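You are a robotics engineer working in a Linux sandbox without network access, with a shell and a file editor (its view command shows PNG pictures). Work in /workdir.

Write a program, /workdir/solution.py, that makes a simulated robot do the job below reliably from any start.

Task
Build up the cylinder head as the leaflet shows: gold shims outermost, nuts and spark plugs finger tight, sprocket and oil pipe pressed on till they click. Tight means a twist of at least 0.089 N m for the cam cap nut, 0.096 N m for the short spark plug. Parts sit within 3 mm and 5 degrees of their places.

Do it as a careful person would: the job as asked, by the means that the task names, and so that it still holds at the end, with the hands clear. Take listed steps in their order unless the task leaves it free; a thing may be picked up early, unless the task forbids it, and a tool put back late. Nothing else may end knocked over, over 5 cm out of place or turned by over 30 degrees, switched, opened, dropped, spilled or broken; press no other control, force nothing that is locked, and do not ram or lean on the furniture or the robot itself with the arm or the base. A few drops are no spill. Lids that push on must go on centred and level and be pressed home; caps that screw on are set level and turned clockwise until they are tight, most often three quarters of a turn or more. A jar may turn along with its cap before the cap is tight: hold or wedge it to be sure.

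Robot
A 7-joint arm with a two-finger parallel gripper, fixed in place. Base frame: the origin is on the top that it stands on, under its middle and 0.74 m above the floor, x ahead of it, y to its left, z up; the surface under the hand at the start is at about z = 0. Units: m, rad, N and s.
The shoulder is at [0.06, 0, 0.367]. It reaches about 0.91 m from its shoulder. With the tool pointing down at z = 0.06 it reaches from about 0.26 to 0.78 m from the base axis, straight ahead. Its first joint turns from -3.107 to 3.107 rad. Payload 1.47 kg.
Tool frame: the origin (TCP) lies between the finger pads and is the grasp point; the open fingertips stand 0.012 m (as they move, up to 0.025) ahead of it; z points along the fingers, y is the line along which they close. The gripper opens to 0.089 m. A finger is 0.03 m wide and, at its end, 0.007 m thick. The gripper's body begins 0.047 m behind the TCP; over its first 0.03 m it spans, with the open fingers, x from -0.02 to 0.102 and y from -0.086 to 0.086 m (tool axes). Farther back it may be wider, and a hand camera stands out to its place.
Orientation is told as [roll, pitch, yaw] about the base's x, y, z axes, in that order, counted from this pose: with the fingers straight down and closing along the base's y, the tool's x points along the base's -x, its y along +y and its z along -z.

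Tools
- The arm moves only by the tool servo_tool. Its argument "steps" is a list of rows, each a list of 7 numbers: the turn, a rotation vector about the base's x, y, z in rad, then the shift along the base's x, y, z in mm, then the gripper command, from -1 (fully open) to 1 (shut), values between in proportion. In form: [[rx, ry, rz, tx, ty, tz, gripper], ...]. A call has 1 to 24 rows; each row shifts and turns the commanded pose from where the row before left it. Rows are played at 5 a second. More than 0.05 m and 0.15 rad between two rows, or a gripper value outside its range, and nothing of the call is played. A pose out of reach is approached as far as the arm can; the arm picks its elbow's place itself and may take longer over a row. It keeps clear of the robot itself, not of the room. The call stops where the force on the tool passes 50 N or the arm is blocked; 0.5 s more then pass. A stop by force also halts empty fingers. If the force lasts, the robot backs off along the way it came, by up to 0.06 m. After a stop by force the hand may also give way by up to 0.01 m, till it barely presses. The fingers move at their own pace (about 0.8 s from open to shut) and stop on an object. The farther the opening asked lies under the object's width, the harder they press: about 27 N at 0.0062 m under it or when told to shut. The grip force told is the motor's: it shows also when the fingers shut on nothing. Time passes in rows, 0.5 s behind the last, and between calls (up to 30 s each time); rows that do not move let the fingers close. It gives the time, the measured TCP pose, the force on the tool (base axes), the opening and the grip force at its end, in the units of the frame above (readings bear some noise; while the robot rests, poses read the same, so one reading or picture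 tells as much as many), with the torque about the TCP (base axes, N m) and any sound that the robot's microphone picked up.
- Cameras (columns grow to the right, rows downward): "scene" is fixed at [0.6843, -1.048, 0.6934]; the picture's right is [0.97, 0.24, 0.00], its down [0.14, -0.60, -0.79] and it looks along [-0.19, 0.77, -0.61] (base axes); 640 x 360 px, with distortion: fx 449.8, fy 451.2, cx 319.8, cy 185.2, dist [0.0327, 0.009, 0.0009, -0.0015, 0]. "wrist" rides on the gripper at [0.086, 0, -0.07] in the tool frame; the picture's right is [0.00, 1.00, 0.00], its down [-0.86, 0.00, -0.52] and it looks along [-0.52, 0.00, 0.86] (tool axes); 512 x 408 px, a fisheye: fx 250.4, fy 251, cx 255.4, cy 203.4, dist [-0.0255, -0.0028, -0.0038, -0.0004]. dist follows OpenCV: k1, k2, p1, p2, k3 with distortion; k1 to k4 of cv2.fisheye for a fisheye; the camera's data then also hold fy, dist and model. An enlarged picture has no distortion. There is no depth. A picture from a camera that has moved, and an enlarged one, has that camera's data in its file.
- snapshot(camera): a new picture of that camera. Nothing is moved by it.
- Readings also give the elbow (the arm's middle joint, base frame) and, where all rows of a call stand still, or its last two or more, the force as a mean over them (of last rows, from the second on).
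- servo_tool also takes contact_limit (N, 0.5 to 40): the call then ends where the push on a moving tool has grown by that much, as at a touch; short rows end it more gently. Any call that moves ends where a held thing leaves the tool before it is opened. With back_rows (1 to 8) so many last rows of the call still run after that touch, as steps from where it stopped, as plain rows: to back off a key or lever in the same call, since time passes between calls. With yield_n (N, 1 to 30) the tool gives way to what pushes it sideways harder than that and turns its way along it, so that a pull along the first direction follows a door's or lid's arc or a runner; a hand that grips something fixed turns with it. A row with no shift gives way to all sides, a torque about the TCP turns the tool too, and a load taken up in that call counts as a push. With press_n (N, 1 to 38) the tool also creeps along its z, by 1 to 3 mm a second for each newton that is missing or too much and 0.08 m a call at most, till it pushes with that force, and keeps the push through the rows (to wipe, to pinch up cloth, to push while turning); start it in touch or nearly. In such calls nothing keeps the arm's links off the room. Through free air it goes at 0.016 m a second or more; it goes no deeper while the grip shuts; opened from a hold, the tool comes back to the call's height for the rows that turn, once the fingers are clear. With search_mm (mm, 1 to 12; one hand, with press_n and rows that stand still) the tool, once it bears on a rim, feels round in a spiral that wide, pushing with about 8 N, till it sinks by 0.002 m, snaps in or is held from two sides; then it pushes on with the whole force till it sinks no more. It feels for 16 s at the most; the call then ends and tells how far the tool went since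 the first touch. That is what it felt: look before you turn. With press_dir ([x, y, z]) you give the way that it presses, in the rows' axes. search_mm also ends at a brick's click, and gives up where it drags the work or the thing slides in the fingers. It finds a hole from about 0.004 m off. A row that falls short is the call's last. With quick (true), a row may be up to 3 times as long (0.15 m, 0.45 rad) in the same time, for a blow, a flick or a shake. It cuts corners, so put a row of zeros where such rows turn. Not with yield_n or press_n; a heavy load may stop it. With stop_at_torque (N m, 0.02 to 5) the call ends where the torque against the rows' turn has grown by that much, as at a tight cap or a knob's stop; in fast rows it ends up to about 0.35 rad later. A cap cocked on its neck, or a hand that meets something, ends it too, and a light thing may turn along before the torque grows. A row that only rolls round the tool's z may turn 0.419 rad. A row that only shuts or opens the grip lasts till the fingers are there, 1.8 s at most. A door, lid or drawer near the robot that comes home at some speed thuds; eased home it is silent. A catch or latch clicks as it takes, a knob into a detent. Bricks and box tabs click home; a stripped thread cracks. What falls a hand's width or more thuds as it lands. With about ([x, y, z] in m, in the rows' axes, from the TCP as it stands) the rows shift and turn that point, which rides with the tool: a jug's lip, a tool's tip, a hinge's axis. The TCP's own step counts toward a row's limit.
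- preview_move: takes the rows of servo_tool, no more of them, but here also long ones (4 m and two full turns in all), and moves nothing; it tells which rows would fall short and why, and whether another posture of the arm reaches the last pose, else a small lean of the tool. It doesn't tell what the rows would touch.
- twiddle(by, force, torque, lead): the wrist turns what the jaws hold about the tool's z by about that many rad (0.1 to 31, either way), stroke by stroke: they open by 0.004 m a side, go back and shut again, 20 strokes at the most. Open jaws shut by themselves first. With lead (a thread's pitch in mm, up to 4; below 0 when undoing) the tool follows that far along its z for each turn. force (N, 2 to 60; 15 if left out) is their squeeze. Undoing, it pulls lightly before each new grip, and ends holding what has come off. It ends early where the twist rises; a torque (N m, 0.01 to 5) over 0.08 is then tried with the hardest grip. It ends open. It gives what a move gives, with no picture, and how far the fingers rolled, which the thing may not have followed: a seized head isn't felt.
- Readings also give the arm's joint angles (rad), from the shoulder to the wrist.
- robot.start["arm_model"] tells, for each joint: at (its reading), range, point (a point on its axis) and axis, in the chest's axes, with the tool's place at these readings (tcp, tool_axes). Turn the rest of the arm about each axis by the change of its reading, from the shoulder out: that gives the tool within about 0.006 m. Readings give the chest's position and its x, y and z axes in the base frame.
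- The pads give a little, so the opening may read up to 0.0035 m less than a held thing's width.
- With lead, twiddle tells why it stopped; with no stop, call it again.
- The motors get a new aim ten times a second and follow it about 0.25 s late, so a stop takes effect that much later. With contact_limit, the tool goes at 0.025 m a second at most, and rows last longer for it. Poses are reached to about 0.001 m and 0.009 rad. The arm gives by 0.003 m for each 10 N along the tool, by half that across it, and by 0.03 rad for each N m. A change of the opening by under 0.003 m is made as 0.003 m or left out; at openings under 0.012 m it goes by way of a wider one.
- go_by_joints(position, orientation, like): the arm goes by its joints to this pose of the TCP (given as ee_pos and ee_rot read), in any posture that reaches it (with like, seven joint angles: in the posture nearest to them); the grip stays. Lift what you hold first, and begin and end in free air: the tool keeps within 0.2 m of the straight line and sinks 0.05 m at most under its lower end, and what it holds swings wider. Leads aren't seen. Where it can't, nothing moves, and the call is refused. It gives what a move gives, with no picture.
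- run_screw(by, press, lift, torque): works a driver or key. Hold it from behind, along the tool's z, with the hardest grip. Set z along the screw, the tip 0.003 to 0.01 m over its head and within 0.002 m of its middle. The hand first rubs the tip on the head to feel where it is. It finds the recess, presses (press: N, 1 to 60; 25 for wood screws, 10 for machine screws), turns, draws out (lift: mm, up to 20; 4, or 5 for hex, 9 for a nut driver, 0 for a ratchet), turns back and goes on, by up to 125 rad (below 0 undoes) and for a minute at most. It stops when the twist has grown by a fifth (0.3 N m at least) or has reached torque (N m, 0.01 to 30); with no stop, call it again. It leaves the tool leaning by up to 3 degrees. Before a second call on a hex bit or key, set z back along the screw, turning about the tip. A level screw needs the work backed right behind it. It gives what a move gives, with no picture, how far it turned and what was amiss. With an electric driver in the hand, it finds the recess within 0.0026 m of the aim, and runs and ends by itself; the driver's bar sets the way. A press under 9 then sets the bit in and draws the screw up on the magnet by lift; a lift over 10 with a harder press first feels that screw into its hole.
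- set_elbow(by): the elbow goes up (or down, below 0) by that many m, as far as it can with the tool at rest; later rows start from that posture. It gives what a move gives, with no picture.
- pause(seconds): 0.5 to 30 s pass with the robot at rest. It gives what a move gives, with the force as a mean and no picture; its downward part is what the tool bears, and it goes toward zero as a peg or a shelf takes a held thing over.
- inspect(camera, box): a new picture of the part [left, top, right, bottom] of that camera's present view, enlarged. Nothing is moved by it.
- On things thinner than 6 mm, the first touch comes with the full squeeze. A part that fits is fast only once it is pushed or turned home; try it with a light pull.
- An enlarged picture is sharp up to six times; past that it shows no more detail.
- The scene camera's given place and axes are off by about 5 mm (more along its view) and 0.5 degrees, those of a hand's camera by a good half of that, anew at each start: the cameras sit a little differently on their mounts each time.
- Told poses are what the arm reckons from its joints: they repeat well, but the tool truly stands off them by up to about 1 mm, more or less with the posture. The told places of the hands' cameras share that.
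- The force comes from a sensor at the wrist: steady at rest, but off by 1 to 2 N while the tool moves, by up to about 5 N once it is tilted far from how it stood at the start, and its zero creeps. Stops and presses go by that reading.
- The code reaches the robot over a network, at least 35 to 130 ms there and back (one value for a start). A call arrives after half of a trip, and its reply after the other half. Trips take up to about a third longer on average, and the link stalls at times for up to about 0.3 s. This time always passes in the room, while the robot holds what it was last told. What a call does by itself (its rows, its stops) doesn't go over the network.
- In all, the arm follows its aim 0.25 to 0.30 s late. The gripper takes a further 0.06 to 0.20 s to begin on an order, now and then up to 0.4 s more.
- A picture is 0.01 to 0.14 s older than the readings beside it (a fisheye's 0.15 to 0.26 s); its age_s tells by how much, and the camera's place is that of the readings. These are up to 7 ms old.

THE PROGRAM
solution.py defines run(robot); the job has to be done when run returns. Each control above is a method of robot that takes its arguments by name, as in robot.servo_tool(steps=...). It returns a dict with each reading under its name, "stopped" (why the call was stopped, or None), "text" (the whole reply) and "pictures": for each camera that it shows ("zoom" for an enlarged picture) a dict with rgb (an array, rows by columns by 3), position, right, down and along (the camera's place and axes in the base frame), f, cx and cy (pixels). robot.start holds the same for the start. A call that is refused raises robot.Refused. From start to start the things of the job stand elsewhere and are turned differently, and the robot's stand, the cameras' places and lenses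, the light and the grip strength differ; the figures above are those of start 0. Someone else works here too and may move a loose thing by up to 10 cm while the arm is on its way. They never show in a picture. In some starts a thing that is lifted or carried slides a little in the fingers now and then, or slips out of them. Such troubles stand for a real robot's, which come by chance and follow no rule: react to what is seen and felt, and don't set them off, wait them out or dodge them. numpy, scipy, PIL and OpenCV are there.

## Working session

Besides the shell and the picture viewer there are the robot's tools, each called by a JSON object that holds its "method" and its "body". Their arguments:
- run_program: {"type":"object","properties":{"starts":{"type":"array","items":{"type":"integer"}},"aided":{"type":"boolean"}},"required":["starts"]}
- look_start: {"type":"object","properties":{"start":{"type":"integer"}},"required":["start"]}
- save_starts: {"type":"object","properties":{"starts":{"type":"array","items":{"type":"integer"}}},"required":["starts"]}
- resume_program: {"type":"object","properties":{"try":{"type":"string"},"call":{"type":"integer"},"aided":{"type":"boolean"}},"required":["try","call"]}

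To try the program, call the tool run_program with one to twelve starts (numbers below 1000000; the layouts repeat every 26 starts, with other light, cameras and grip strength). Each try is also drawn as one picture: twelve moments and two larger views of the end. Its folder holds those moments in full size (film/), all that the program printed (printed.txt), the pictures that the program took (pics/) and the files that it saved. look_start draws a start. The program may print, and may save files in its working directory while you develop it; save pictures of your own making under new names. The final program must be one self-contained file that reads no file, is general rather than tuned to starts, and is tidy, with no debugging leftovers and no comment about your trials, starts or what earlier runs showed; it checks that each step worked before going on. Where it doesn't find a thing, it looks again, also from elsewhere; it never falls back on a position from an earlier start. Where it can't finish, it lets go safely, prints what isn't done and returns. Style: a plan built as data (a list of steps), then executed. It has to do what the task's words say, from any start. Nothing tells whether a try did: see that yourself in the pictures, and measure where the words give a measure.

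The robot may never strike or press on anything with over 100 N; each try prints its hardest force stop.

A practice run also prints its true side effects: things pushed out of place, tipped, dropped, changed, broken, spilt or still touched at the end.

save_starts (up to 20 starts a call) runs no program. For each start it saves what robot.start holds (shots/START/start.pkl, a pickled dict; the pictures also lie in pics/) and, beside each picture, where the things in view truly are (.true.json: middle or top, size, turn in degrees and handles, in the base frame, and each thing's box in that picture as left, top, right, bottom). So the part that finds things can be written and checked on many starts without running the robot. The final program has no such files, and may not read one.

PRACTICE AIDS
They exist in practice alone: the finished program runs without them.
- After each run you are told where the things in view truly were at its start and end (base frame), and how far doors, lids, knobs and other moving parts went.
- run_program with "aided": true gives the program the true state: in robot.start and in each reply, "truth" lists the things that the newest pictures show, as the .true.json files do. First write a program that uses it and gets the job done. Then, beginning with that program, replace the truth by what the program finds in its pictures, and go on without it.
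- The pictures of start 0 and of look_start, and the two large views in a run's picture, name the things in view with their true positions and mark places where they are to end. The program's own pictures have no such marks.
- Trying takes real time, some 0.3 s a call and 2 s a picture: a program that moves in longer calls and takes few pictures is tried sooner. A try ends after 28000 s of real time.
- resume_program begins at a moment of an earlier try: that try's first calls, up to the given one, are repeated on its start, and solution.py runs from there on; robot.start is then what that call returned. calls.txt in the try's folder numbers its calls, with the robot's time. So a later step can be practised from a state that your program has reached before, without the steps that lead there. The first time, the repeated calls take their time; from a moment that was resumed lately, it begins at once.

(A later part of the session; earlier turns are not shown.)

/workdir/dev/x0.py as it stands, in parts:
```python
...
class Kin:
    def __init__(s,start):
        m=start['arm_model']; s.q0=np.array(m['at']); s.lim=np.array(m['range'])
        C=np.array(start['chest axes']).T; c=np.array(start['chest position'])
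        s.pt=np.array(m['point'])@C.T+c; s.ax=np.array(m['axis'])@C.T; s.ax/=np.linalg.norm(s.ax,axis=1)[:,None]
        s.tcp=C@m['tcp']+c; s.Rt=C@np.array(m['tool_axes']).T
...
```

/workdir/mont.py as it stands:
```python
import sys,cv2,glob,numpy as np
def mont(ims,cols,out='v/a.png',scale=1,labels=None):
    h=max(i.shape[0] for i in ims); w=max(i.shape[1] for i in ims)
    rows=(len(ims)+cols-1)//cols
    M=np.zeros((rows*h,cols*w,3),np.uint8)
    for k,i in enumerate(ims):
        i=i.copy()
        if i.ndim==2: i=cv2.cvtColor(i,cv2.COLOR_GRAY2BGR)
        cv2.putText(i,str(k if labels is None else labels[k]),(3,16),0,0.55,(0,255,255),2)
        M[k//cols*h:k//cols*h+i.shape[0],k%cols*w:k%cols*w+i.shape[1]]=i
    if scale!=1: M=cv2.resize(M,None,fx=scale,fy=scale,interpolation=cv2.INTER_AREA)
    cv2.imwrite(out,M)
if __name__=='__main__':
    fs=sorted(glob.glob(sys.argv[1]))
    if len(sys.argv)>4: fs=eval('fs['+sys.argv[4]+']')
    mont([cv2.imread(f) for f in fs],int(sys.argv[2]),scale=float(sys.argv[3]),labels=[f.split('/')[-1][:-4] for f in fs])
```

View /workdir/v/a.png

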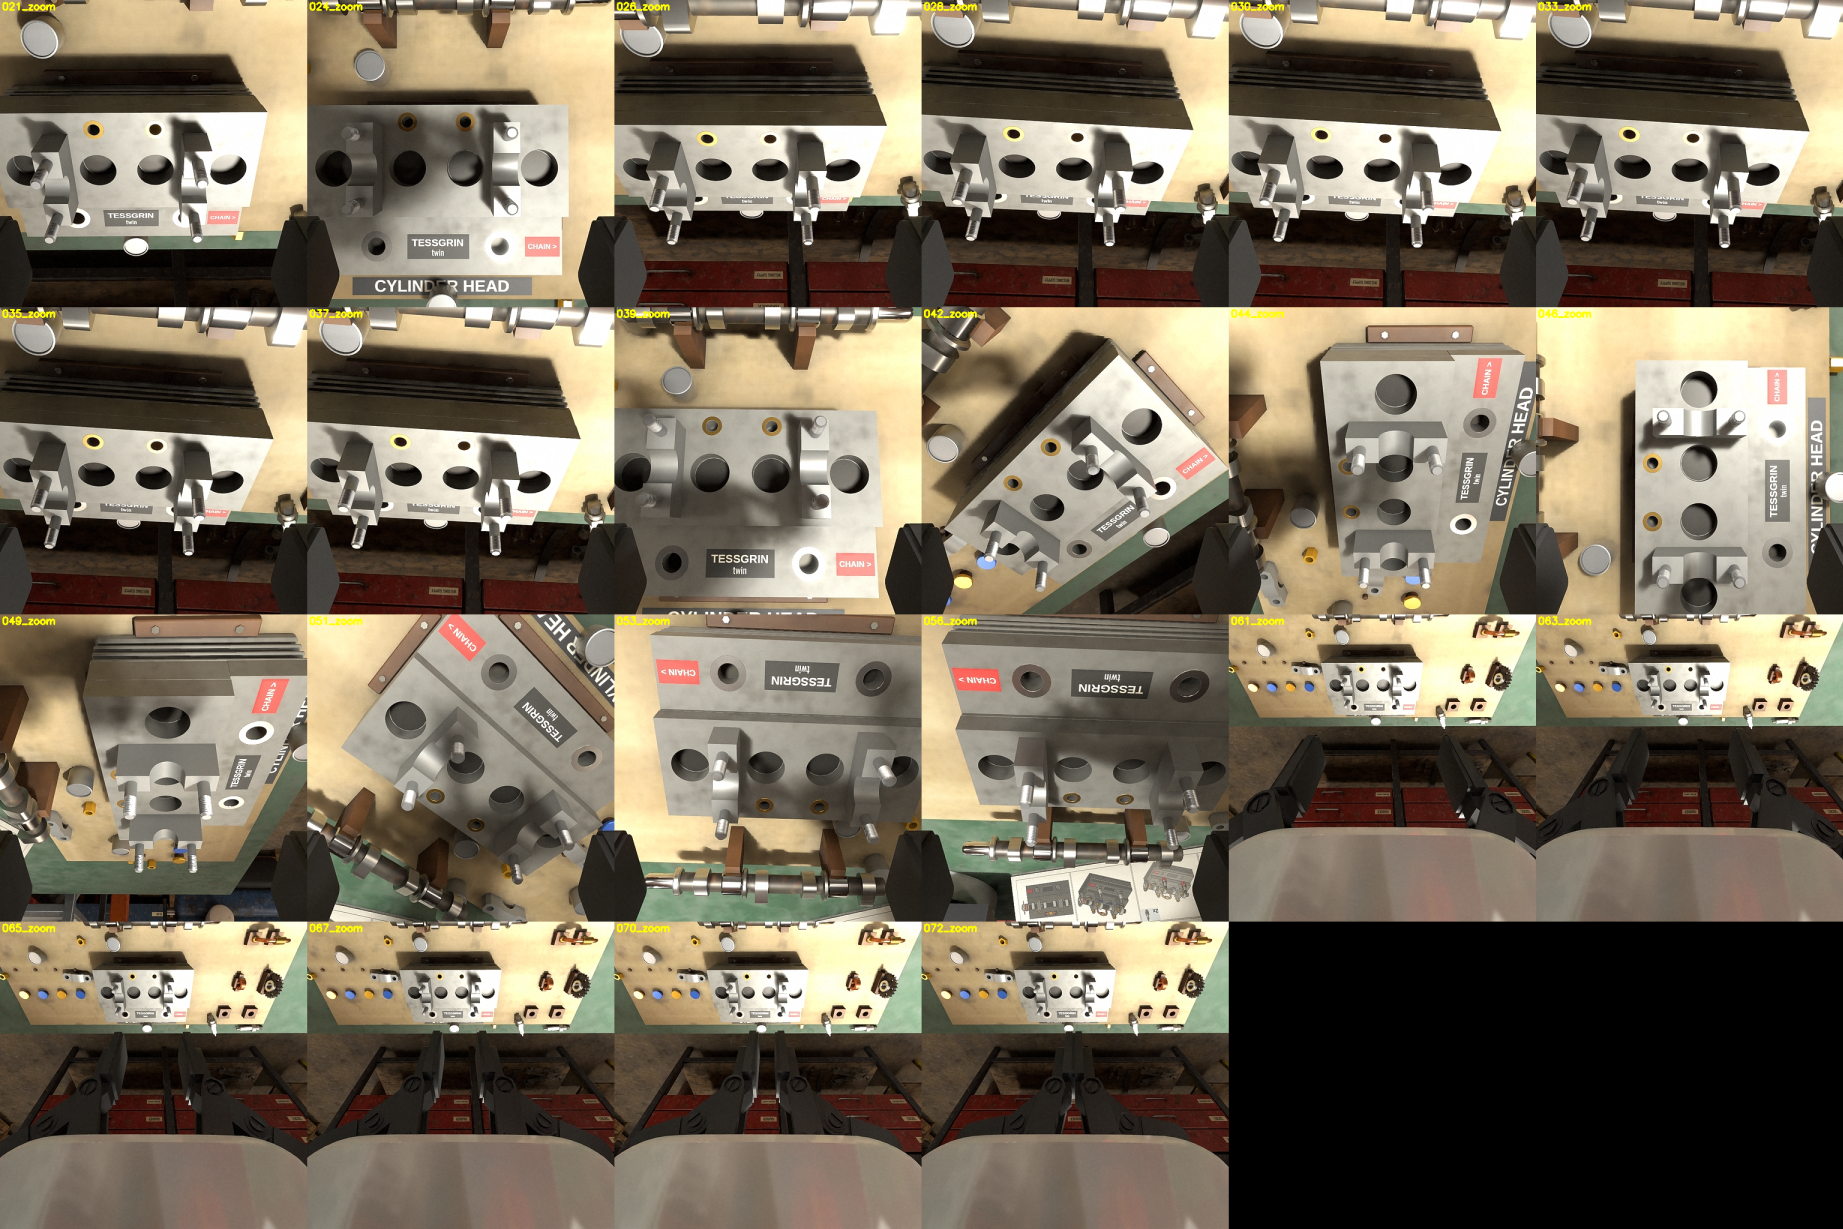

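```bash
cd /workdir; cat > dev/geo.py <<'E'
import numpy as np, cv2, pickle, sys
sys.path.insert(0,'/workdir')
from mont import mont
from scipy.spatial.transform import Rotation as Rot
from scipy.optimize import least_squares
def rv(v): return Rot.from_rotvec(v).as_matrix()
def Rz(a): return rv([0,0,a])
def camof(pic,d=np.zeros(6)):
    R=np.array([pic['right'],pic['down'],pic['along']]); U,_,V=np.linalg.svd(R); R=U@V
    return np.array(pic['position'])*1000+R.T@d[:3], rv(d[3:]/1000)@R
def proj(pic,X,d=np.zeros(6)):
    p,R=camof(pic,d); c=(X-p)@R.T
    return c[...,:2]/c[...,2:]*pic['f']+[pic['cx'],pic['cy']]
def circ(c,r,n=32,ax=2):
    a=np.arange(n)*2*np.pi/n; e1,e2=np.roll(np.eye(3),-ax-1,0)[:2]
    return np.array(c)+r*(np.cos(a)[:,None]*e1+np.sin(a)[:,None]*e2), -np.sin(a)[:,None]*e1+np.cos(a)[:,None]*e2
def line(a,b,n=12):
    a=np.array(a,float);b=np.array(b,float); t=(np.arange(n)+.5)/n
    return a+t[:,None]*(b-a), np.tile((b-a)/np.linalg.norm(b-a),(n,1))
def edges(img,px,nr,L):
    s=np.arange(-L-1,L+1.01,0.5)
    P=(px[:,None]+s[None,:,None]*nr[:,None]).astype(np.float32)
    prof=cv2.remap(img,P[...,0],P[...,1],cv2.INTER_LINEAR,borderMode=cv2.BORDER_REPLICATE)
    g=np.linalg.norm(prof[:,2:]-prof[:,:-2],axis=2); s=s[1:-1]
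    k=np.clip((g*np.exp(-0.5*(s/(L*.8))**2)).argmax(1),1,len(s)-2); i=np.arange(len(k))
    a,b,c=g[i,k-1],g[i,k],g[i,k+1]
    off=s[k]+0.5*np.clip(0.5*(a-c)/np.minimum(a-2*b+c,-1e-6),-1,1)
    h,w=img.shape[:2]
    ok=(b>6)&(px[:,0]>3)&(px[:,0]<w-4)&(px[:,1]>3)&(px[:,1]<h-4)
    return off,ok
def fit(pics,model,x0,Ls,prior=None,camd=lambda x,i:np.zeros(6)):
    x=np.array(x0,float)
    ims=[cv2.GaussianBlur(p['rgb'].astype(np.float32),(0,0),0.7) for p in pics]
    for L in Ls:
        X,T=model(x); obs=[]
        for i,(p,im) in enumerate(zip(pics,ims)):
            d=camd(x,i); a=proj(p,X,d); t=proj(p,X+T*.1,d)-a; t/=np.linalg.norm(t,axis=1)[:,None]; n=t[:,::-1]*[1,-1]
            off,ok=edges(im,a,n,L); obs.append((ok,(a+off[:,None]*n)[ok],n[ok]))
        def res(x):
            X,_=model(x)
            r=[((proj(p,X[o[0]],camd(x,i))-o[1])*o[2]).sum(1) for i,(p,o) in enumerate(zip(pics,obs))]
            if prior is not None: r.append(prior(x))
            return np.concatenate(r)
        x=least_squares(res,x,loss='cauchy',f_scale=max(0.4,L/6),max_nfev=8).x
    print('median res',np.median(abs(res(x))))
    return x
def draw(p,X,d=np.zeros(6),s=1):
    im=cv2.resize(p['rgb'][:,:,::-1],None,fx=s,fy=s,interpolation=cv2.INTER_CUBIC)
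    for q in proj(p,X,d): cv2.circle(im,tuple(np.round(((q+.5)*s-.5)*8).astype(int)),6,(0,0,255),-1,cv2.LINE_AA,3)
    return im
def tri(pics,pts,d=np.zeros(6)):
    A=np.zeros((3,3));b=np.zeros(3)
    for p,q in zip(pics,pts):
        o,R=camof(p,d); r=R.T@[(q[0]-p['cx'])/p['f'],(q[1]-p['cy'])/p['f'],1]; r/=np.linalg.norm(r)
        M=np.eye(3)-np.outer(r,r); A+=M; b+=M@o
    return np.linalg.solve(A,b)
E
cat > dev/g1.py <<'E'
from geo import *
L=pickle.load(open('/workdir/runs/005_start1/log.pkl','rb'))
o=lambda k,x,y:((x-k%6*307.2)/.6,(y-k//6*307.2)/.6)
for n,obs in dict(b1=[(1,409,168),(8,709,472),(11,1699,520),(14,766,769)][:3],stud=[(1,512,132),(8,821,425),(11,1662,417)],plug=[(1,499,246),(8,808,564),(11,1777,428),(14,728,673)],oil=[(1,465,122),(8,772,427),(11,1652,463)]).items():
    print(n,tri([L[k] for k,_,_ in obs],[o(*q) for q in obs]).round(1))
E
cd dev; python3 g1.py
```

```text
b1 [ 459.1 -293.    73.8]
stud [ 434.  -218.7  109.2]
plug [ 522.8 -221.    60.9]
oil [ 422.9 -249.1   67.9]
```

```bash
cd /workdir/dev; cat > g2.py <<'E'
from geo import *
L=pickle.load(open('/workdir/runs/005_start1/log.pkl','rb'))
pics=[L[i] for i in (0,1,2,8,9,10,11,12,13,14,15)]
names='x y yaw zd b1 b2 rb ou ov ro ri zl pu pv rp rq su sv zs rs'.split()
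x0=[460,-270,0,71,22,80,14,22,37,7.5,4,63,48,-60,12,7,51,28,109,3.5]
def W(x,X,T):
    R=Rz(np.pi/2+x[2]/1000); return X@R.T+[x[0],x[1],0],T@R.T
def model(x):
    g=dict(zip(names,x)); globals().update({k:v for k,v in g.items() if k not in'xy'}); F=[]
    for s in(-1,1):
        F+=[circ([s*b1,0,zd],rb),circ([s*b2,0,zd],rb),circ([s*ou,ov,zd],ro,20),circ([s*ou,ov,zd],ri,16),circ([s*pu,pv,zl],rp),circ([s*pu,pv,zl],rq,20),circ([s*su,sv,zs],rs,12),circ([s*su,-sv,zs],rs,12)]
    return W(x,np.vstack([f[0] for f in F]),np.vstack([f[1] for f in F]))
N=len(x0)
x=np.r_[x0,np.zeros(6)]
pr=lambda x:np.r_[x[N:N+3]/3,x[N+3:N+6]/5]
x=fit(pics,model,x,[10,8,6,5,4,3,3,2],pr,lambda x,i:x[N:N+6])
print(dict(zip(names,x.round(2).tolist())),x[N:].round(2))
x=np.r_[x,np.zeros(6*len(pics))]
pr2=lambda x:np.r_[pr(x),(x[N+6:].reshape(-1,6)/[.1,.1,.1,.3,.3,.3]).ravel()]
x=fit(pics,model,x,[3,2,2],pr2,lambda x,i:x[N:N+6]+x[N+6+6*i:N+12+6*i])
print(dict(zip(names,x.round(2).tolist())),x[N:N+6].round(2)); print(x[N+6:].reshape(-1,6).round(2))
pickle.dump(x,open('g2.pkl','wb'))
mont([draw(pics[i],model(x)[0],x[N:N+6]+x[N+6+6*i:N+12+6*i]) for i in (1,5,9)],3,'../v/a.png')
E
time python3 g2.py
```

```text
median res 0.5854488981660158
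{'x': 458.61, 'y': -270.54, 'yaw': 2.01, 'zd': 75.9, 'b1': 22.22, 'b2': 78.81, 'rb': 14.15, 'ou': 22.24, 'ov': 35.32, 'ro': 4.33, 'ri': 4.32, 'zl': 59.01, 'pu': 50.35, 'pv': -61.71, 'rp': 9.71, 'rq': 9.7, 'su': 50.98, 'sv': 30.02, 'zs': 106.41, 'rs': 1.99} [ 1.62 -0.68 -1.7  -3.1   3.04  1.35]
median res 0.2684805487288234
{'x': 458.52, 'y': -270.4, 'yaw': 4.63, 'zd': 75.74, 'b1': 22.12, 'b2': 78.46, 'rb': 14.09, 'ou': 22.13, 'ov': 35.19, 'ro': 4.26, 'ri': 4.25, 'zl': 58.73, 'pu': 50.48, 'pv': -61.46, 'rp': 9.72, 'rq': 9.76, 'su': 50.29, 'sv': 29.64, 'zs': 106.11, 'rs': 2.06} [ 1.13 -1.05 -0.27 -2.16  1.38  3.28]
[[ 0.35 -0.02 -0.   -0.04 -2.64  0.02]
 [-0.   -0.02 -0.24 -0.01  0.   -0.04]
 [-0.01  0.01 -0.01  0.04 -0.01 -0.02]
 [-0.3   0.25 -0.79  0.02 -0.   -0.8 ]
 [ 0.3  -0.82  0.53 -0.03 -0.02  2.29]
 [ 0.01  0.27  0.02 -0.01  2.39 -0.04]
 [ 0.03  0.02 -0.02  0.04 -0.04  2.62]
 [ 0.04 -0.01  0.   -0.02 -0.02 -0.02]
 [-0.02 -0.02  0.02 -0.08  0.04  0.02]
 [-0.04  0.33  0.02  0.01  0.07  0.04]
 [ 0.56  0.04 -0.01  0.12  0.02  0.04]]
real	0m4.449s
user	0m7.908s
sys	0m0.155s
```

View /workdir/v/a.png

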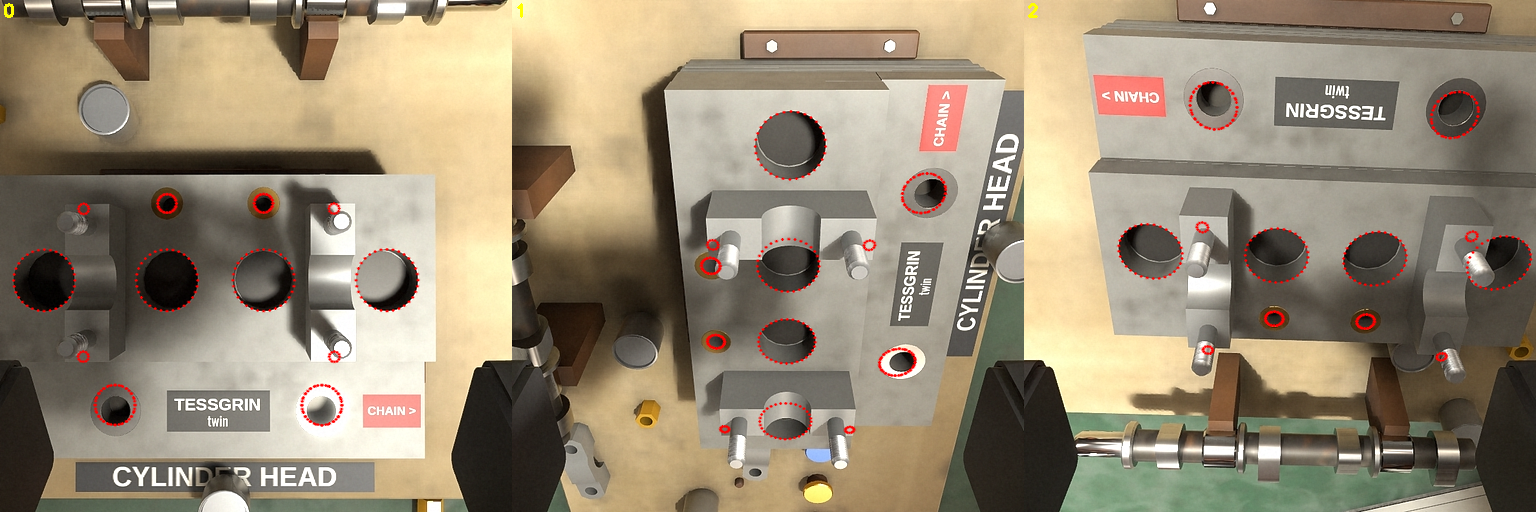

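```bash
cd /workdir/dev; cat > g3.py <<'E'
from geo import *
L=pickle.load(open('/workdir/runs/005_start1/log.pkl','rb'))
pics=[L[i] for i in (0,1,2,8,9,10,11,12,13,14,15)]
x=pickle.load(open('g2.pkl','rb')); d=x[20:26]
P=[pics[i] for i in (1,5,9)]
for n,obs in dict(stud=[(340,222),(728,270),(1196,369)],stud2=[(340,342),(860,271),(1195,268)],plug=[(321,411),(929,192),(1214,97)],plug2=[(116,411),(902,361),(1455,101)],
   sad=[(354,204),(706,218),(1180,331)],deck=[(436,176),(665,90),(1114,333)],deck2=[(436,362),(889,91),(1089,172)],low=[(425,458),(1005,78),(1084,36)],red=[(421,394),(936,85),(1095,115)],red2=[(363,428),(959,152),(1164,78)],dk=[(167,391),None,(1395,130)],dk2=[(270,431),(943,243),(1275,78)]).items():
    k=[i for i in range(3) if obs[i]]
    X=tri([P[i] for i in k],[(obs[i][0]-512*i,obs[i][1]) for i in k],d)
    print(n,(Rz(-np.pi/2)@(X-[458.5,-270.4,0])).round(1))
E
python3 g3.py
```

```text
stud [ 51.   22.4 125.4]
stud2 [ 50.5 -22.7 123.8]
plug [ 50.7 -64.8  56.8]
plug2 [-50.7 -66.2  55.7]
sad [60.3 31.  97.1]
deck [100.5  47.8  75.4]
deck2 [100.6 -37.1  75.8]
low [101.3 -87.   57.9]
red [ 99.2 -56.8  61.5]
red2 [ 70.7 -72.7  60.1]
dk [-25.2 -54.9  59.7]
dk2 [ 25.7 -74.2  59.7]
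```

```bash
cd /workdir/dev; cat > g2.py <<'E'
from geo import *
L=pickle.load(open('/workdir/runs/005_start1/log.pkl','rb'))
pics=[L[i] for i in (0,1,2,8,9,10,11,12,13,14,15)]
G=dict(x=458.5,y=-270.4,yaw=0,zd=75.8,b1=22,b2=78.4,rb=14.1,ou=22,ov=35.2,ro=7.5,ri=4.2,zl=59,pu=50.5,pv=-65,rp=12,rq=7.2,su=50.5,sv=22.5,zs=124.5,rs=3,du=100.5,dv1=47.8,dv2=-37,lv=-87,zt=97,t1=40.5,t2=60.5,tv=31,tr=12,r1=71,r2=99,r3=-57,r4=-73,k1=25.3,k2=-55,k3=-74.5)
names=list(G); x0=list(G.values())
def W(x,X,T):
    R=Rz(np.pi/2+x[2]/1000); return X@R.T+[x[0],x[1],0],T@R.T
def rect(u1,u2,v1,v2,z,n=6): return [line([u1,v1,z],[u2,v1,z],n),line([u1,v2,z],[u2,v2,z],n),line([u1,v1,z],[u1,v2,z],n),line([u2,v1,z],[u2,v2,z],n)]
def model(x):
    g=dict(zip(names,x)); globals().update({k:v for k,v in g.items() if k not in'xy'}); F=[]
    for s in(-1,1):
        F+=[circ([s*b1,0,zd],rb),circ([s*b2,0,zd],rb),circ([s*ou,ov,zd],ro,20),circ([s*ou,ov,zd],ri,16),circ([s*pu,pv,zl],rp),circ([s*pu,pv,zl],rq,20),circ([s*su,sv,zs],rs,12),circ([s*su,-sv,zs],rs,12)]
        F+=rect(s*t1,s*t2,tr,tv,zt,4)+rect(s*t1,s*t2,-tr,-tv,zt,4)
    F+=rect(-du,du,dv1,dv2,zd,16)+rect(-du,du,lv,dv2,zl,10)[::3]+rect(r1,r2,r3,r4,zl)+rect(-k1,k1,k2,k3,zl)
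    return W(x,np.vstack([f[0] for f in F]),np.vstack([f[1] for f in F]))
N=len(x0)
x=np.r_[x0,1.1,-1,-.3,-2,1.4,3]
pr=lambda x:np.r_[x[N:N+3]/3,x[N+3:N+6]/5]
x=fit(pics,model,x,[5,4,3,3,2],pr,lambda x,i:x[N:N+6])
print(dict(zip(names,x.round(2).tolist())),x[N:].round(2))
x=np.r_[x,np.zeros(6*len(pics))]
pr2=lambda x:np.r_[pr(x),np.repeat((x[N+6:].reshape(-1,6)/[1,1,1,3,3,3]).ravel(),3)]
x=fit(pics,model,x,[3,2,2],pr2,lambda x,i:x[N:N+6]+x[N+6+6*i:N+12+6*i])
print(dict(zip(names,x.round(2).tolist())),x[N:N+6].round(2)); print(x[N+6:].reshape(-1,6).round(2))
pickle.dump(x,open('g2.pkl','wb'))
mont([draw(pics[i],model(x)[0],x[N:N+6]+x[N+6+6*i:N+12+6*i]) for i in (1,5,9)],3,'../v/a.png')
E
time python3 g2.py
```

```text
median res 0.4563458218591459
{'x': 458.67, 'y': -270.8, 'yaw': 1.38, 'zd': 75.91, 'b1': 22.54, 'b2': 79.96, 'rb': 14.36, 'ou': 22.57, 'ov': 35.89, 'ro': 7.44, 'ri': 4.37, 'zl': 58.63, 'pu': 51.29, 'pv': -65.6, 'rp': 12.6, 'rq': 7.28, 'su': 51.3, 'sv': 23.55, 'zs': 126.88, 'rs': 2.92, 'du': 102.57, 'dv1': 49.29, 'dv2': -38.01, 'lv': -89.21, 'zt': 102.62, 't1': 42.01, 't2': 60.63, 'tv': 32.88, 'tr': 11.44, 'r1': 71.79, 'r2': 100.51, 'r3': -57.44, 'r4': -73.81, 'k1': 25.64, 'k2': -55.38, 'k3': -75.89} [ 1.66 -1.04 -5.29 -2.14  3.23  0.67]
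median res 0.13280775137879786
{'x': 458.59, 'y': -270.01, 'yaw': 4.27, 'zd': 75.53, 'b1': 22.24, 'b2': 78.85, 'rb': 14.16, 'ou': 22.25, 'ov': 35.38, 'ro': 7.35, 'ri': 4.27, 'zl': 58.54, 'pu': 50.53, 'pv': -64.7, 'rp': 12.4, 'rq': 7.17, 'su': 50.56, 'sv': 23.24, 'zs': 125.79, 'rs': 2.81, 'du': 101.13, 'dv1': 48.56, 'dv2': -37.45, 'lv': -88.0, 'zt': 101.83, 't1': 41.41, 't2': 59.73, 'tv': 32.4, 'tr': 11.28, 'r1': 70.8, 'r2': 99.12, 'r3': -56.67, 'r4': -72.84, 'k1': 25.29, 'k2': -54.65, 'k3': -74.86} [ 1.23 -1.58 -1.47 -1.32  1.05  3.21]
[[ 0.41  0.28  0.13 -0.5  -3.69  0.6 ]
 [ 0.18 -0.3  -0.07  2.47 -0.45 -0.8 ]
 [-0.17  0.18 -0.07  0.01 -1.99 -0.25]
 [-0.19 -0.09 -0.65  3.17 -0.75 -1.42]
 [ 0.11 -0.11  0.33 -3.37 -1.59  2.77]
 [-0.27  0.14  0.11 -0.4   1.81 -1.99]
 [ 0.18  0.19  0.   -1.34  1.06  2.27]
 [-0.11 -0.17 -0.2   0.05 -0.22 -2.06]
 [-0.09 -0.05  0.04 -0.5   1.78  0.5 ]
 [-0.11  0.04  0.14  1.76  2.47  0.35]
 [ 0.56 -0.11 -0.12  1.09  2.31  0.42]]
real	0m7.270s
user	0m12.271s
sys	0m0.151s
```

View /workdir/v/a.png

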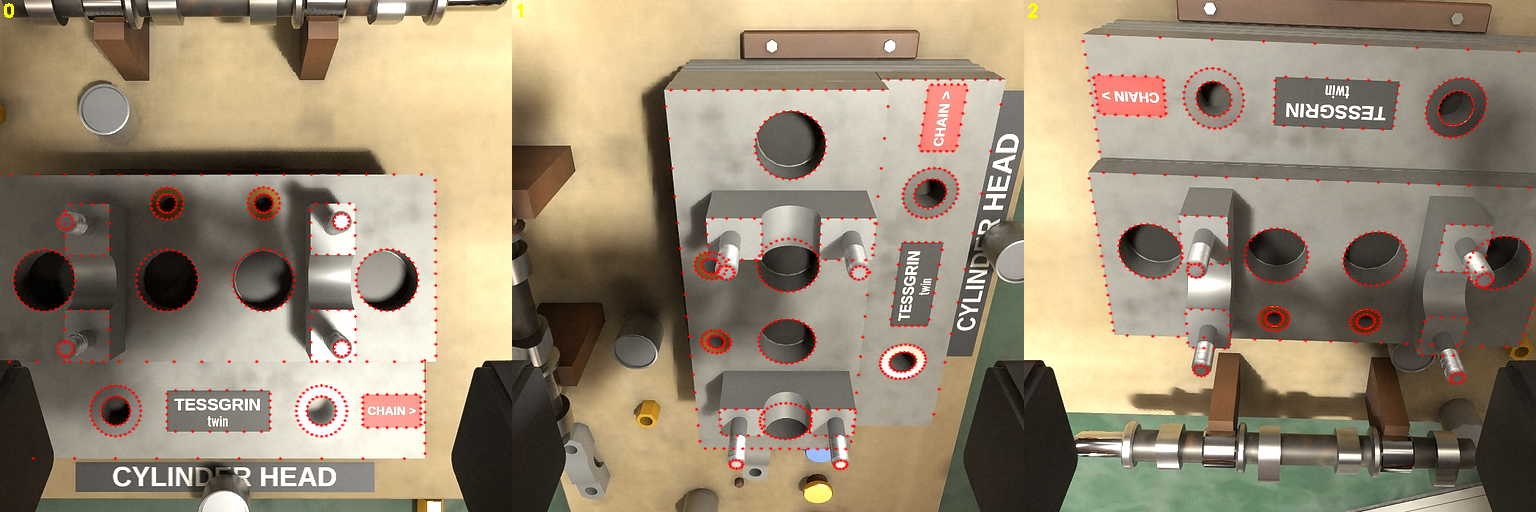

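```bash
cd /workdir; cat > dev/x1.py <<'E'
import numpy as np, cv2, time, pickle, json
from scipy.spatial.transform import Rotation as Rot
R0=np.diag([-1.,1,-1])
def rv(v): return Rot.from_rotvec(v).as_matrix()
def Rz(a): return rv([0,0,a])
def Ry(a): return rv([0,a,0])
def eul(R): return Rot.from_matrix(R@R0.T).as_euler('xyz').tolist()
CAM_P=np.array([86,0,-70.]); CAM_A=np.array([-0.52,0,0.8541])
LOG=open('log.txt','w')
def log(*a): print(*a,file=LOG,flush=True)
def down(head,tilt=0.):
    # camera side toward heading; tilt>0 lifts camera side
    return Rz(head)@Ry(-tilt)@np.diag([1.,-1,-1])
class Arm:
    def __init__(s,robot):
        s.r=robot; s.g=-1; s.take(robot.start); s.log=[]; s.cp,s.cR=s.p,s.R
    def take(s,r):
        s.last=r
        if 'ee_pos' in r:
            s.p=np.array(r['ee_pos'])*1000; s.R=Rot.from_euler('xyz',r['ee_rot']).as_matrix()@R0
        return r
    def sync(s): s.cp,s.cR=s.p,s.R
    def joints(s,p,head):
        az=np.arctan2(p[1],p[0]-60)
        s.take(s.r.go_by_joints(position=(np.array(p)/1000).tolist(),orientation=eul(down(head)),like=[az,-.1,0,2.1,0,1.0,(az-head+np.pi)%(2*np.pi)-np.pi])); s.cp,s.cR=np.array(p,float),down(head)
    def move(s,p,R=None,step=45,rstep=0.14,hold=0,**kw):
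        R=s.cR if R is None else R
        d=np.array(p)-s.cp; w=Rot.from_matrix(R@s.cR.T).as_rotvec()
        n=max(1,int(np.ceil(max(np.linalg.norm(d)/step,np.linalg.norm(w)/rstep))))
        rows=[[*map(float,w/n),*map(float,d/n),s.g]]*n+[[0,0,0,0,0,0,s.g]]*hold
        s.cp,s.cR=np.array(p,float),R
        for i in range(0,len(rows),24):
            r=s.take(s.r.servo_tool(steps=rows[i:i+24],**kw))
            if r['stopped'] or 'out of reach' in r['text']: log('STOP',r['stopped'],[l for l in r['text'].split('\n') if 'reach' in l]); s.sync(); break
        return r
    def grip(s,w):
        s.g=float(np.clip(1-2*w/88.8,-1,1)); r=s.take(s.r.servo_tool(steps=[[0,0,0,0,0,0,s.g]])); return r['opening']*1000
    def look(s,target,dist,head,tilt=0.):
        R=down(head,tilt)
        return s.move(np.array(target)-R@(CAM_P+CAM_A*dist),R)
    def zoom(s,z,c=(255,203),tag=''):
        w,h=204/z,204/z
        r=s.r.inspect(camera='wrist',box=[int(c[0]-w),int(c[1]-h),int(c[0]+w),int(c[1]+h)])
        pic=r['pictures']['zoom']; s.log.append(dict(tag=tag,p=s.p,R=s.R,**pic)); return pic
    def st(s,tag):
        r=s.last; log(tag,r['t'],s.p.round(1),'err',(s.p-s.cp).round(1),(1000*Rot.from_matrix(s.R@s.cR.T).as_rotvec()).round(0),'q',np.round(r['joint angles'],2),'w',round(r['opening']*1000,1),'F',r['contact_force'],r['ft_torque'])
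    def more(s): log('   ',[l for l in s.last['text'].split('\n') if l.split(':')[0] not in ('t','ee_pos','ee_rot','contact_force','ft_torque','opening','joint angles','elbow','chest position','chest axes',"joints allow a turn about the tool's z of")])
E
cat dev/x1.py > solution.py; cat >> solution.py <<'E'
def run(robot):
    a=Arm(robot)
    a.joints([420,-200,300],-0.5); a.st('joints')
    for name,X,d,z in (('cap',[440,-428,25],170,3.6),('tap',[395,-503,27],150,5),('nut',[365,-402,22],150,6),('nut2',[593,-150,7],150,6),('shim',[485,-550,25],160,3.6),('plug',[590,-10,10],170,3.2),('plug2',[565,-105,25],170,3.2),('hold',[455,-10,35],220,2.6),('pipe',[365,-20,40],190,3.2),('cam',[327,-251,70],230,1.6)):
        for head,tilt in ((0,-.5),(0,.3),(1.57,.2),(-1.57,.2)):
            a.look(X,d+(25 if tilt>0 else 0),head,tilt); a.st(name); a.zoom(z,tag=name)
        a.move(a.cp+[0,0,80],down(0))
    pickle.dump(a.log,open('log.pkl','wb'))
    a.move([330,-540,120],down(-1.)); 
    for w in (88.8,70,50,35,25,12,0):
        a.grip(w); a.move([330,-540,48]); a.move([330,-540,20],step=2,contact_limit=3); a.st('touch'); a.more(); a.move(a.p+[0,0,10]); a.st('up')
E
```

```text
(no output)
```

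{"method": "run_program", "body": {"starts": [1]}}

```text
start 1: the program ran to its end; ended at 207 s after 120 calls; force stops 0; side effects: none; picture: runs/006_start1/film.png
truly, at the start (base frame, m): bucket tappet middle [0.395, -0.503, 0.027], turned -99.0 degrees; gold valve shim middle [0.485, -0.575, 0.025], turned 90.0 degrees; bucket tappet middle [0.369, -0.332, 0.027], turned 49.0 degrees; blue valve shim middle [0.485, -0.528, 0.025], turned 90.0 degrees; bucket tappet middle [0.299, -0.379, 0.027], turned -2.0 degrees; blue valve shim middle [0.485, -0.434, 0.025], turned 90.0 degrees; bucket tappet middle [0.583, -0.269, 0.027], turned 125.0 degrees; gold valve shim middle [0.485, -0.481, 0.025], turned 90.0 degrees; twin camshaft middle [0.327, -0.251, 0.075], turned -79.0 degrees; cam bearing cap middle [0.44, -0.428, 0.025], turned -4.0 degrees; cam bearing cap middle [0.313, -0.45, 0.025], turned 8.0 degrees; thrust spacer middle [0.455, -0.045, 0.035], turned -180.0 degrees; cam cap nut middle [0.399, -0.621, 0.007], turned -153.0 degrees; cam cap nut middle [0.438, -0.604, 0.022], turned -146.0 degrees; cam cap nut middle [0.365, -0.402, 0.022], turned 87.0 degrees; cam cap nut middle [0.593, -0.15, 0.007], turned 89.0 degrees
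truly, at the end (base frame, m): bucket tappet middle [0.403, -0.496, 0.027], turned -99.0 degrees; gold valve shim middle [0.494, -0.567, 0.025], turned 90.0 degrees; bucket tappet middle [0.375, -0.325, 0.027], turned 50.0 degrees; blue valve shim middle [0.494, -0.52, 0.025], turned 91.0 degrees; bucket tappet middle [0.306, -0.373, 0.027], turned -1.0 degrees; blue valve shim middle [0.492, -0.426, 0.025], turned 91.0 degrees; bucket tappet middle [0.588, -0.26, 0.027], turned 125.0 degrees; gold valve shim middle [0.493, -0.473, 0.025], turned 91.0 degrees; twin camshaft middle [0.332, -0.245, 0.075], turned 1.0 degrees; cam bearing cap middle [0.447, -0.42, 0.025], turned -4.0 degrees; cam bearing cap middle [0.321, -0.444, 0.025], turned 9.0 degrees; thrust spacer middle [0.457, -0.037, 0.035], turned 1.0 degrees; cam cap nut middle [0.399, -0.621, 0.007], turned -153.0 degrees; cam cap nut middle [0.447, -0.596, 0.022], turned -146.0 degrees; cam cap nut middle [0.372, -0.395, 0.022], turned 88.0 degrees; cam cap nut middle [0.596, -0.149, 0.007], turned 91.0 degrees
```

```bash
cd /workdir; cat runs/006_start1/log.txt | cut -c1-150 | awk 'NR<=10 || NR>38'; python3 mont.py 'runs/006_start1/pics/*zoom.png' 7 0.55 :28
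```

```text
joints 3.2 [ 420.1 -199.8  300.2] err [0.1 0.2 0.2] [-3. -1.  1.] q [-0.51 -0.16  0.    2.3  -0.    1.   -0.  ] w 88.8 F [-0.4, 0.0, -0.5] [-0.01, -0.
cap 6.3 [ 479.1 -428.4   90.8] err [ 0.9 -0.4  1. ] [-4. -1. -2.] q [-0.62  1.1  -0.1   1.02 -0.22  1.41 -0.6 ] w 88.8 F [0.6, 0.7, -0.1] [-0.09, 0.08
cap 9.1 [ 426.7 -427.9  121.9] err [0.5 0.1 0.1] [-1.  3.  1.] q [-1.18  0.55  0.28  2.03  0.24  0.41 -1.16] w 88.8 F [-0.1, 0.2, -0.2] [-0.03, -0.03,
cap 12.3 [ 440.3 -432.4  122.6] err [ 0.3 -0.3 -0.1] [1. 2. 3.] q [-1.25  0.78  0.45  1.58 -0.22  1.   -2.33] w 88.8 F [-0.4, -0.5, -0.1] [0.07, -0.04
cap 17.7 [ 440.8 -422.8  122.1] err [ 0.8  1.1 -0.6] [-1. -2. -0.] q [-0.37  0.6  -0.44  1.98  0.21  0.48  0.66] w 88.8 F [-0.7, 0.1, -0.5] [-0.03, -0
tap 23.1 [ 416.7 -502.    83.7] err [0.9 1.  1.9] [ 6.  1. -2.] q [-0.71  1.16 -0.22  0.97 -0.17  1.38 -0.77] w 88.8 F [0.7, 0.4, 0.4] [-0.05, 0.06, 0
tap 25.9 [ 378.2 -500.7  105.2] err [1.9 2.3 0.8] [0. 0. 2.] q [-1.26  0.67  0.22  1.86  0.27  0.51 -1.33] w 88.8 F [-0.5, 0.1, -0.4] [-0.01, -0.09, 0
tap 29.0 [ 396.9 -511.8  106.5] err [1.9 2.1 0.6] [1. 7. 1.] q [-1.28  0.94  0.37  1.32 -0.22  1.11 -2.48] w 88.8 F [0.1, 0.3, -0.1] [-0.04, 0.02, 0.0
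tap 35.2 [ 395.5 -491.7  106.3] err [0.5 0.4 0.4] [ 3. -6.  6.] q [-0.52  0.7  -0.44  1.87  0.34  0.48  0.42] w 88.8 F [0.2, -0.2, 0.1] [0.04, 0.02, -
nut 40.0 [ 386.8 -401.9   77.7] err [1.  0.1 0.9] [ 4.  1. -1.] q [-0.58  0.82 -0.22  1.62 -0.2   1.1  -0.63] w 88.8 F [0.8, 0.4, 0.1] [-0.04, 0.1, 0.
pipe 148.4 [365.8 -17.7 159.2] err [0.8 5.  2.7] [-2. -5.  2.] q [ 0.   -0.19  0.02  2.81 -0.39  0.55  1.92] w 88.8 F [0.0, -0.3, -0.3] [0.04, 0.01, -
cam 153.5 [ 417.4 -246.4  167.4] err [0.3 4.6 2.5] [ 8. -1.  0.] q [ 0.09  0.54 -0.64  1.93  0.07  1.21 -0.6 ] w 88.8 F [0.7, 0.2, -0.2] [-0.01, 0.11,
cam 155.6 [ 328.6 -245.6  227.8] err [0.8 5.4 2.8] [ 2. -3.  7.] q [-0.04 -0.46 -0.86  2.75 -0.23  0.52 -0.7 ] w 88.8 F [-0.2, -0.6, -0.3] [0.08, -0.0
cam 158.8 [ 327.3 -229.8  226.6] err [0.3 4.9 2.5] [1. 3. 5.] q [ 0.55 -0.51 -1.3   2.46 -0.4   1.   -2.01] w 88.8 F [-0.1, -0.2, -0.2] [0.04, -0.02, 
cam 164.1 [ 327.9 -261.9  226.9] err [0.9 5.4 2.8] [ -4. -11.   2.] q [-0.46 -0.26 -0.27  2.65 -0.37  0.62  1.13] w 88.8 F [-0.4, -0.8, 0.3] [0.12, -0
STOP stopped in row 14: the force on the tool changed by as much as was asked; the commanded pose now lies on the row's line, as far along as the tool
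touch 176.7 [ 330.6 -535.3   27.7] err [0. 0. 0.] [0. 0. 0.] q [-0.64  1.01 -0.56  1.59  0.72  0.76 -0.54] w 88.8 F [0.5, -0.2, 0.5] [0.04, 0.05, 0.0]
    ['gripper_force: 0.1', "stopped in row 14: the force on the tool changed by as much as was asked; the commanded pose now lies on the row's line, a
up 177.6 [ 329.9 -534.4   37.1] err [-0.7  0.9 -0.6] [ 1. -2.  0.] q [-0.64  0.99 -0.56  1.6   0.72  0.77 -0.53] w 88.8 F [0.3, -0.5, -0.5] [0.09, 0.0
STOP stopped in row 9: the force on the tool changed by as much as was asked; the commanded pose now lies on the row's line, as far along as the tool 
touch 182.1 [ 329.9 -539.7   34. ] err [0. 0. 0.] [0. 0. 0.] q [-0.65  1.01 -0.56  1.57  0.71  0.77 -0.53] w 70.0 F [0.5, 0.0, 1.1] [0.05, 0.08, -0.02
    ['gripper_force: 0.3', "stopped in row 9: the force on the tool changed by as much as was asked; the commanded pose now lies on the row's line, as
up 183.0 [ 329.4 -539.    43.2] err [-0.5  0.7 -0.8] [ 1. -2.  0.] q [-0.64  0.99 -0.56  1.58  0.7   0.78 -0.52] w 70.0 F [0.2, -0.1, -0.3] [0.02, 0.0
STOP stopped in row 7: the force on the tool changed by as much as was asked; the commanded pose now lies on the row's line, as far along as the tool 
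touch 187.4 [ 330.8 -539.9   38.2] err [0. 0. 0.] [0. 0. 0.] q [-0.65  1.   -0.56  1.57  0.7   0.78 -0.52] w 50.0 F [0.2, -0.1, 0.7] [0.06, 0.04, -0.0
    ['gripper_force: 0.1', "stopped in row 7: the force on the tool changed by as much as was asked; the commanded pose now lies on the row's line, as
up 188.2 [ 329.9 -539.2   47.3] err [-0.9  0.7 -0.9] [2. 1. 0.] q [-0.64  0.98 -0.57  1.59  0.69  0.79 -0.52] w 50.0 F [0.3, -0.5, -0.3] [0.09, 0.04, 
STOP stopped in row 6: the force on the tool changed by as much as was asked; the commanded pose now lies on the row's line, as far along as the tool 
touch 192.1 [ 329.2 -540.2   40. ] err [0. 0. 0.] [0. 0. 0.] q [-0.65  0.99 -0.56  1.58  0.7   0.78 -0.52] w 34.8 F [0.0, -0.2, 0.4] [0.09, 0.01, -0.0
    ['gripper_force: 0.0', "stopped in row 6: the force on the tool changed by as much as was asked; the commanded pose now lies on the row's line, as
up 193.0 [ 328.7 -539.4   49.2] err [-0.5  0.8 -0.8] [0. 0. 0.] q [-0.65  0.97 -0.56  1.59  0.69  0.79 -0.52] w 34.8 F [-0.3, -0.4, -0.2] [0.06, -0.04
STOP stopped in row 6: the force on the tool changed by as much as was asked; the commanded pose now lies on the row's line, as far along as the tool 
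touch 196.7 [ 330.  -540.1   40.1] err [0. 0. 0.] [0. 0. 0.] q [-0.65  0.99 -0.56  1.57  0.69  0.78 -0.52] w 24.8 F [-0.1, -0.2, 0.4] [0.09, 0.01, -0.
    ['gripper_force: 0.0', "stopped in row 6: the force on the tool changed by as much as was asked; the commanded pose now lies on the row's line, as
up 197.7 [ 330.  -539.5   49.9] err [ 0.   0.6 -0.2] [0. 0. 0.] q [-0.65  0.97 -0.56  1.59  0.68  0.79 -0.52] w 24.8 F [0.1, -0.4, 0.0] [0.06, 0.01, -
STOP stopped in row 6: the force on the tool changed by as much as was asked; the commanded pose now lies on the row's line, as far along as the tool 
touch 201.6 [ 330.5 -539.5   40.4] err [0. 0. 0.] [0. 0. 0.] q [-0.65  0.99 -0.55  1.58  0.69  0.78 -0.52] w 12.0 F [0.0, -0.2, 0.2] [0.07, 0.0, 0.0]
    ['gripper_force: 0.1', "stopped in row 6: the force on the tool changed by as much as was asked; the commanded pose now lies on the row's line, as
up 202.5 [ 330.  -538.7   49.6] err [-0.5  0.8 -0.8] [0. 0. 0.] q [-0.65  0.97 -0.56  1.59  0.68  0.79 -0.52] w 12.0 F [0.3, -0.2, 0.1] [0.04, 0.04, -
STOP stopped in row 7: the force on the tool changed by as much as was asked; the commanded pose now lies on the row's line, as far along as the tool 
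touch 206.3 [ 329.9 -540.2   39.4] err [0. 0. 0.] [0. 0. 0.] q [-0.66  0.99 -0.55  1.57  0.69  0.78 -0.52] w 0.0 F [0.3, -0.5, 0.1] [0.06, 0.05, 0.0]
    ['gripper_force: 22.8', "stopped in row 7: the force on the tool changed by as much as was asked; the commanded pose now lies on the row's line, a
up 207.3 [ 329.8 -539.4   49.1] err [-0.1  0.8 -0.3] [0. 0. 0.] q [-0.65  0.97 -0.56  1.59  0.68  0.79 -0.51] w 0.0 F [0.0, -0.6, -0.1] [0.1, -0.01, -
```

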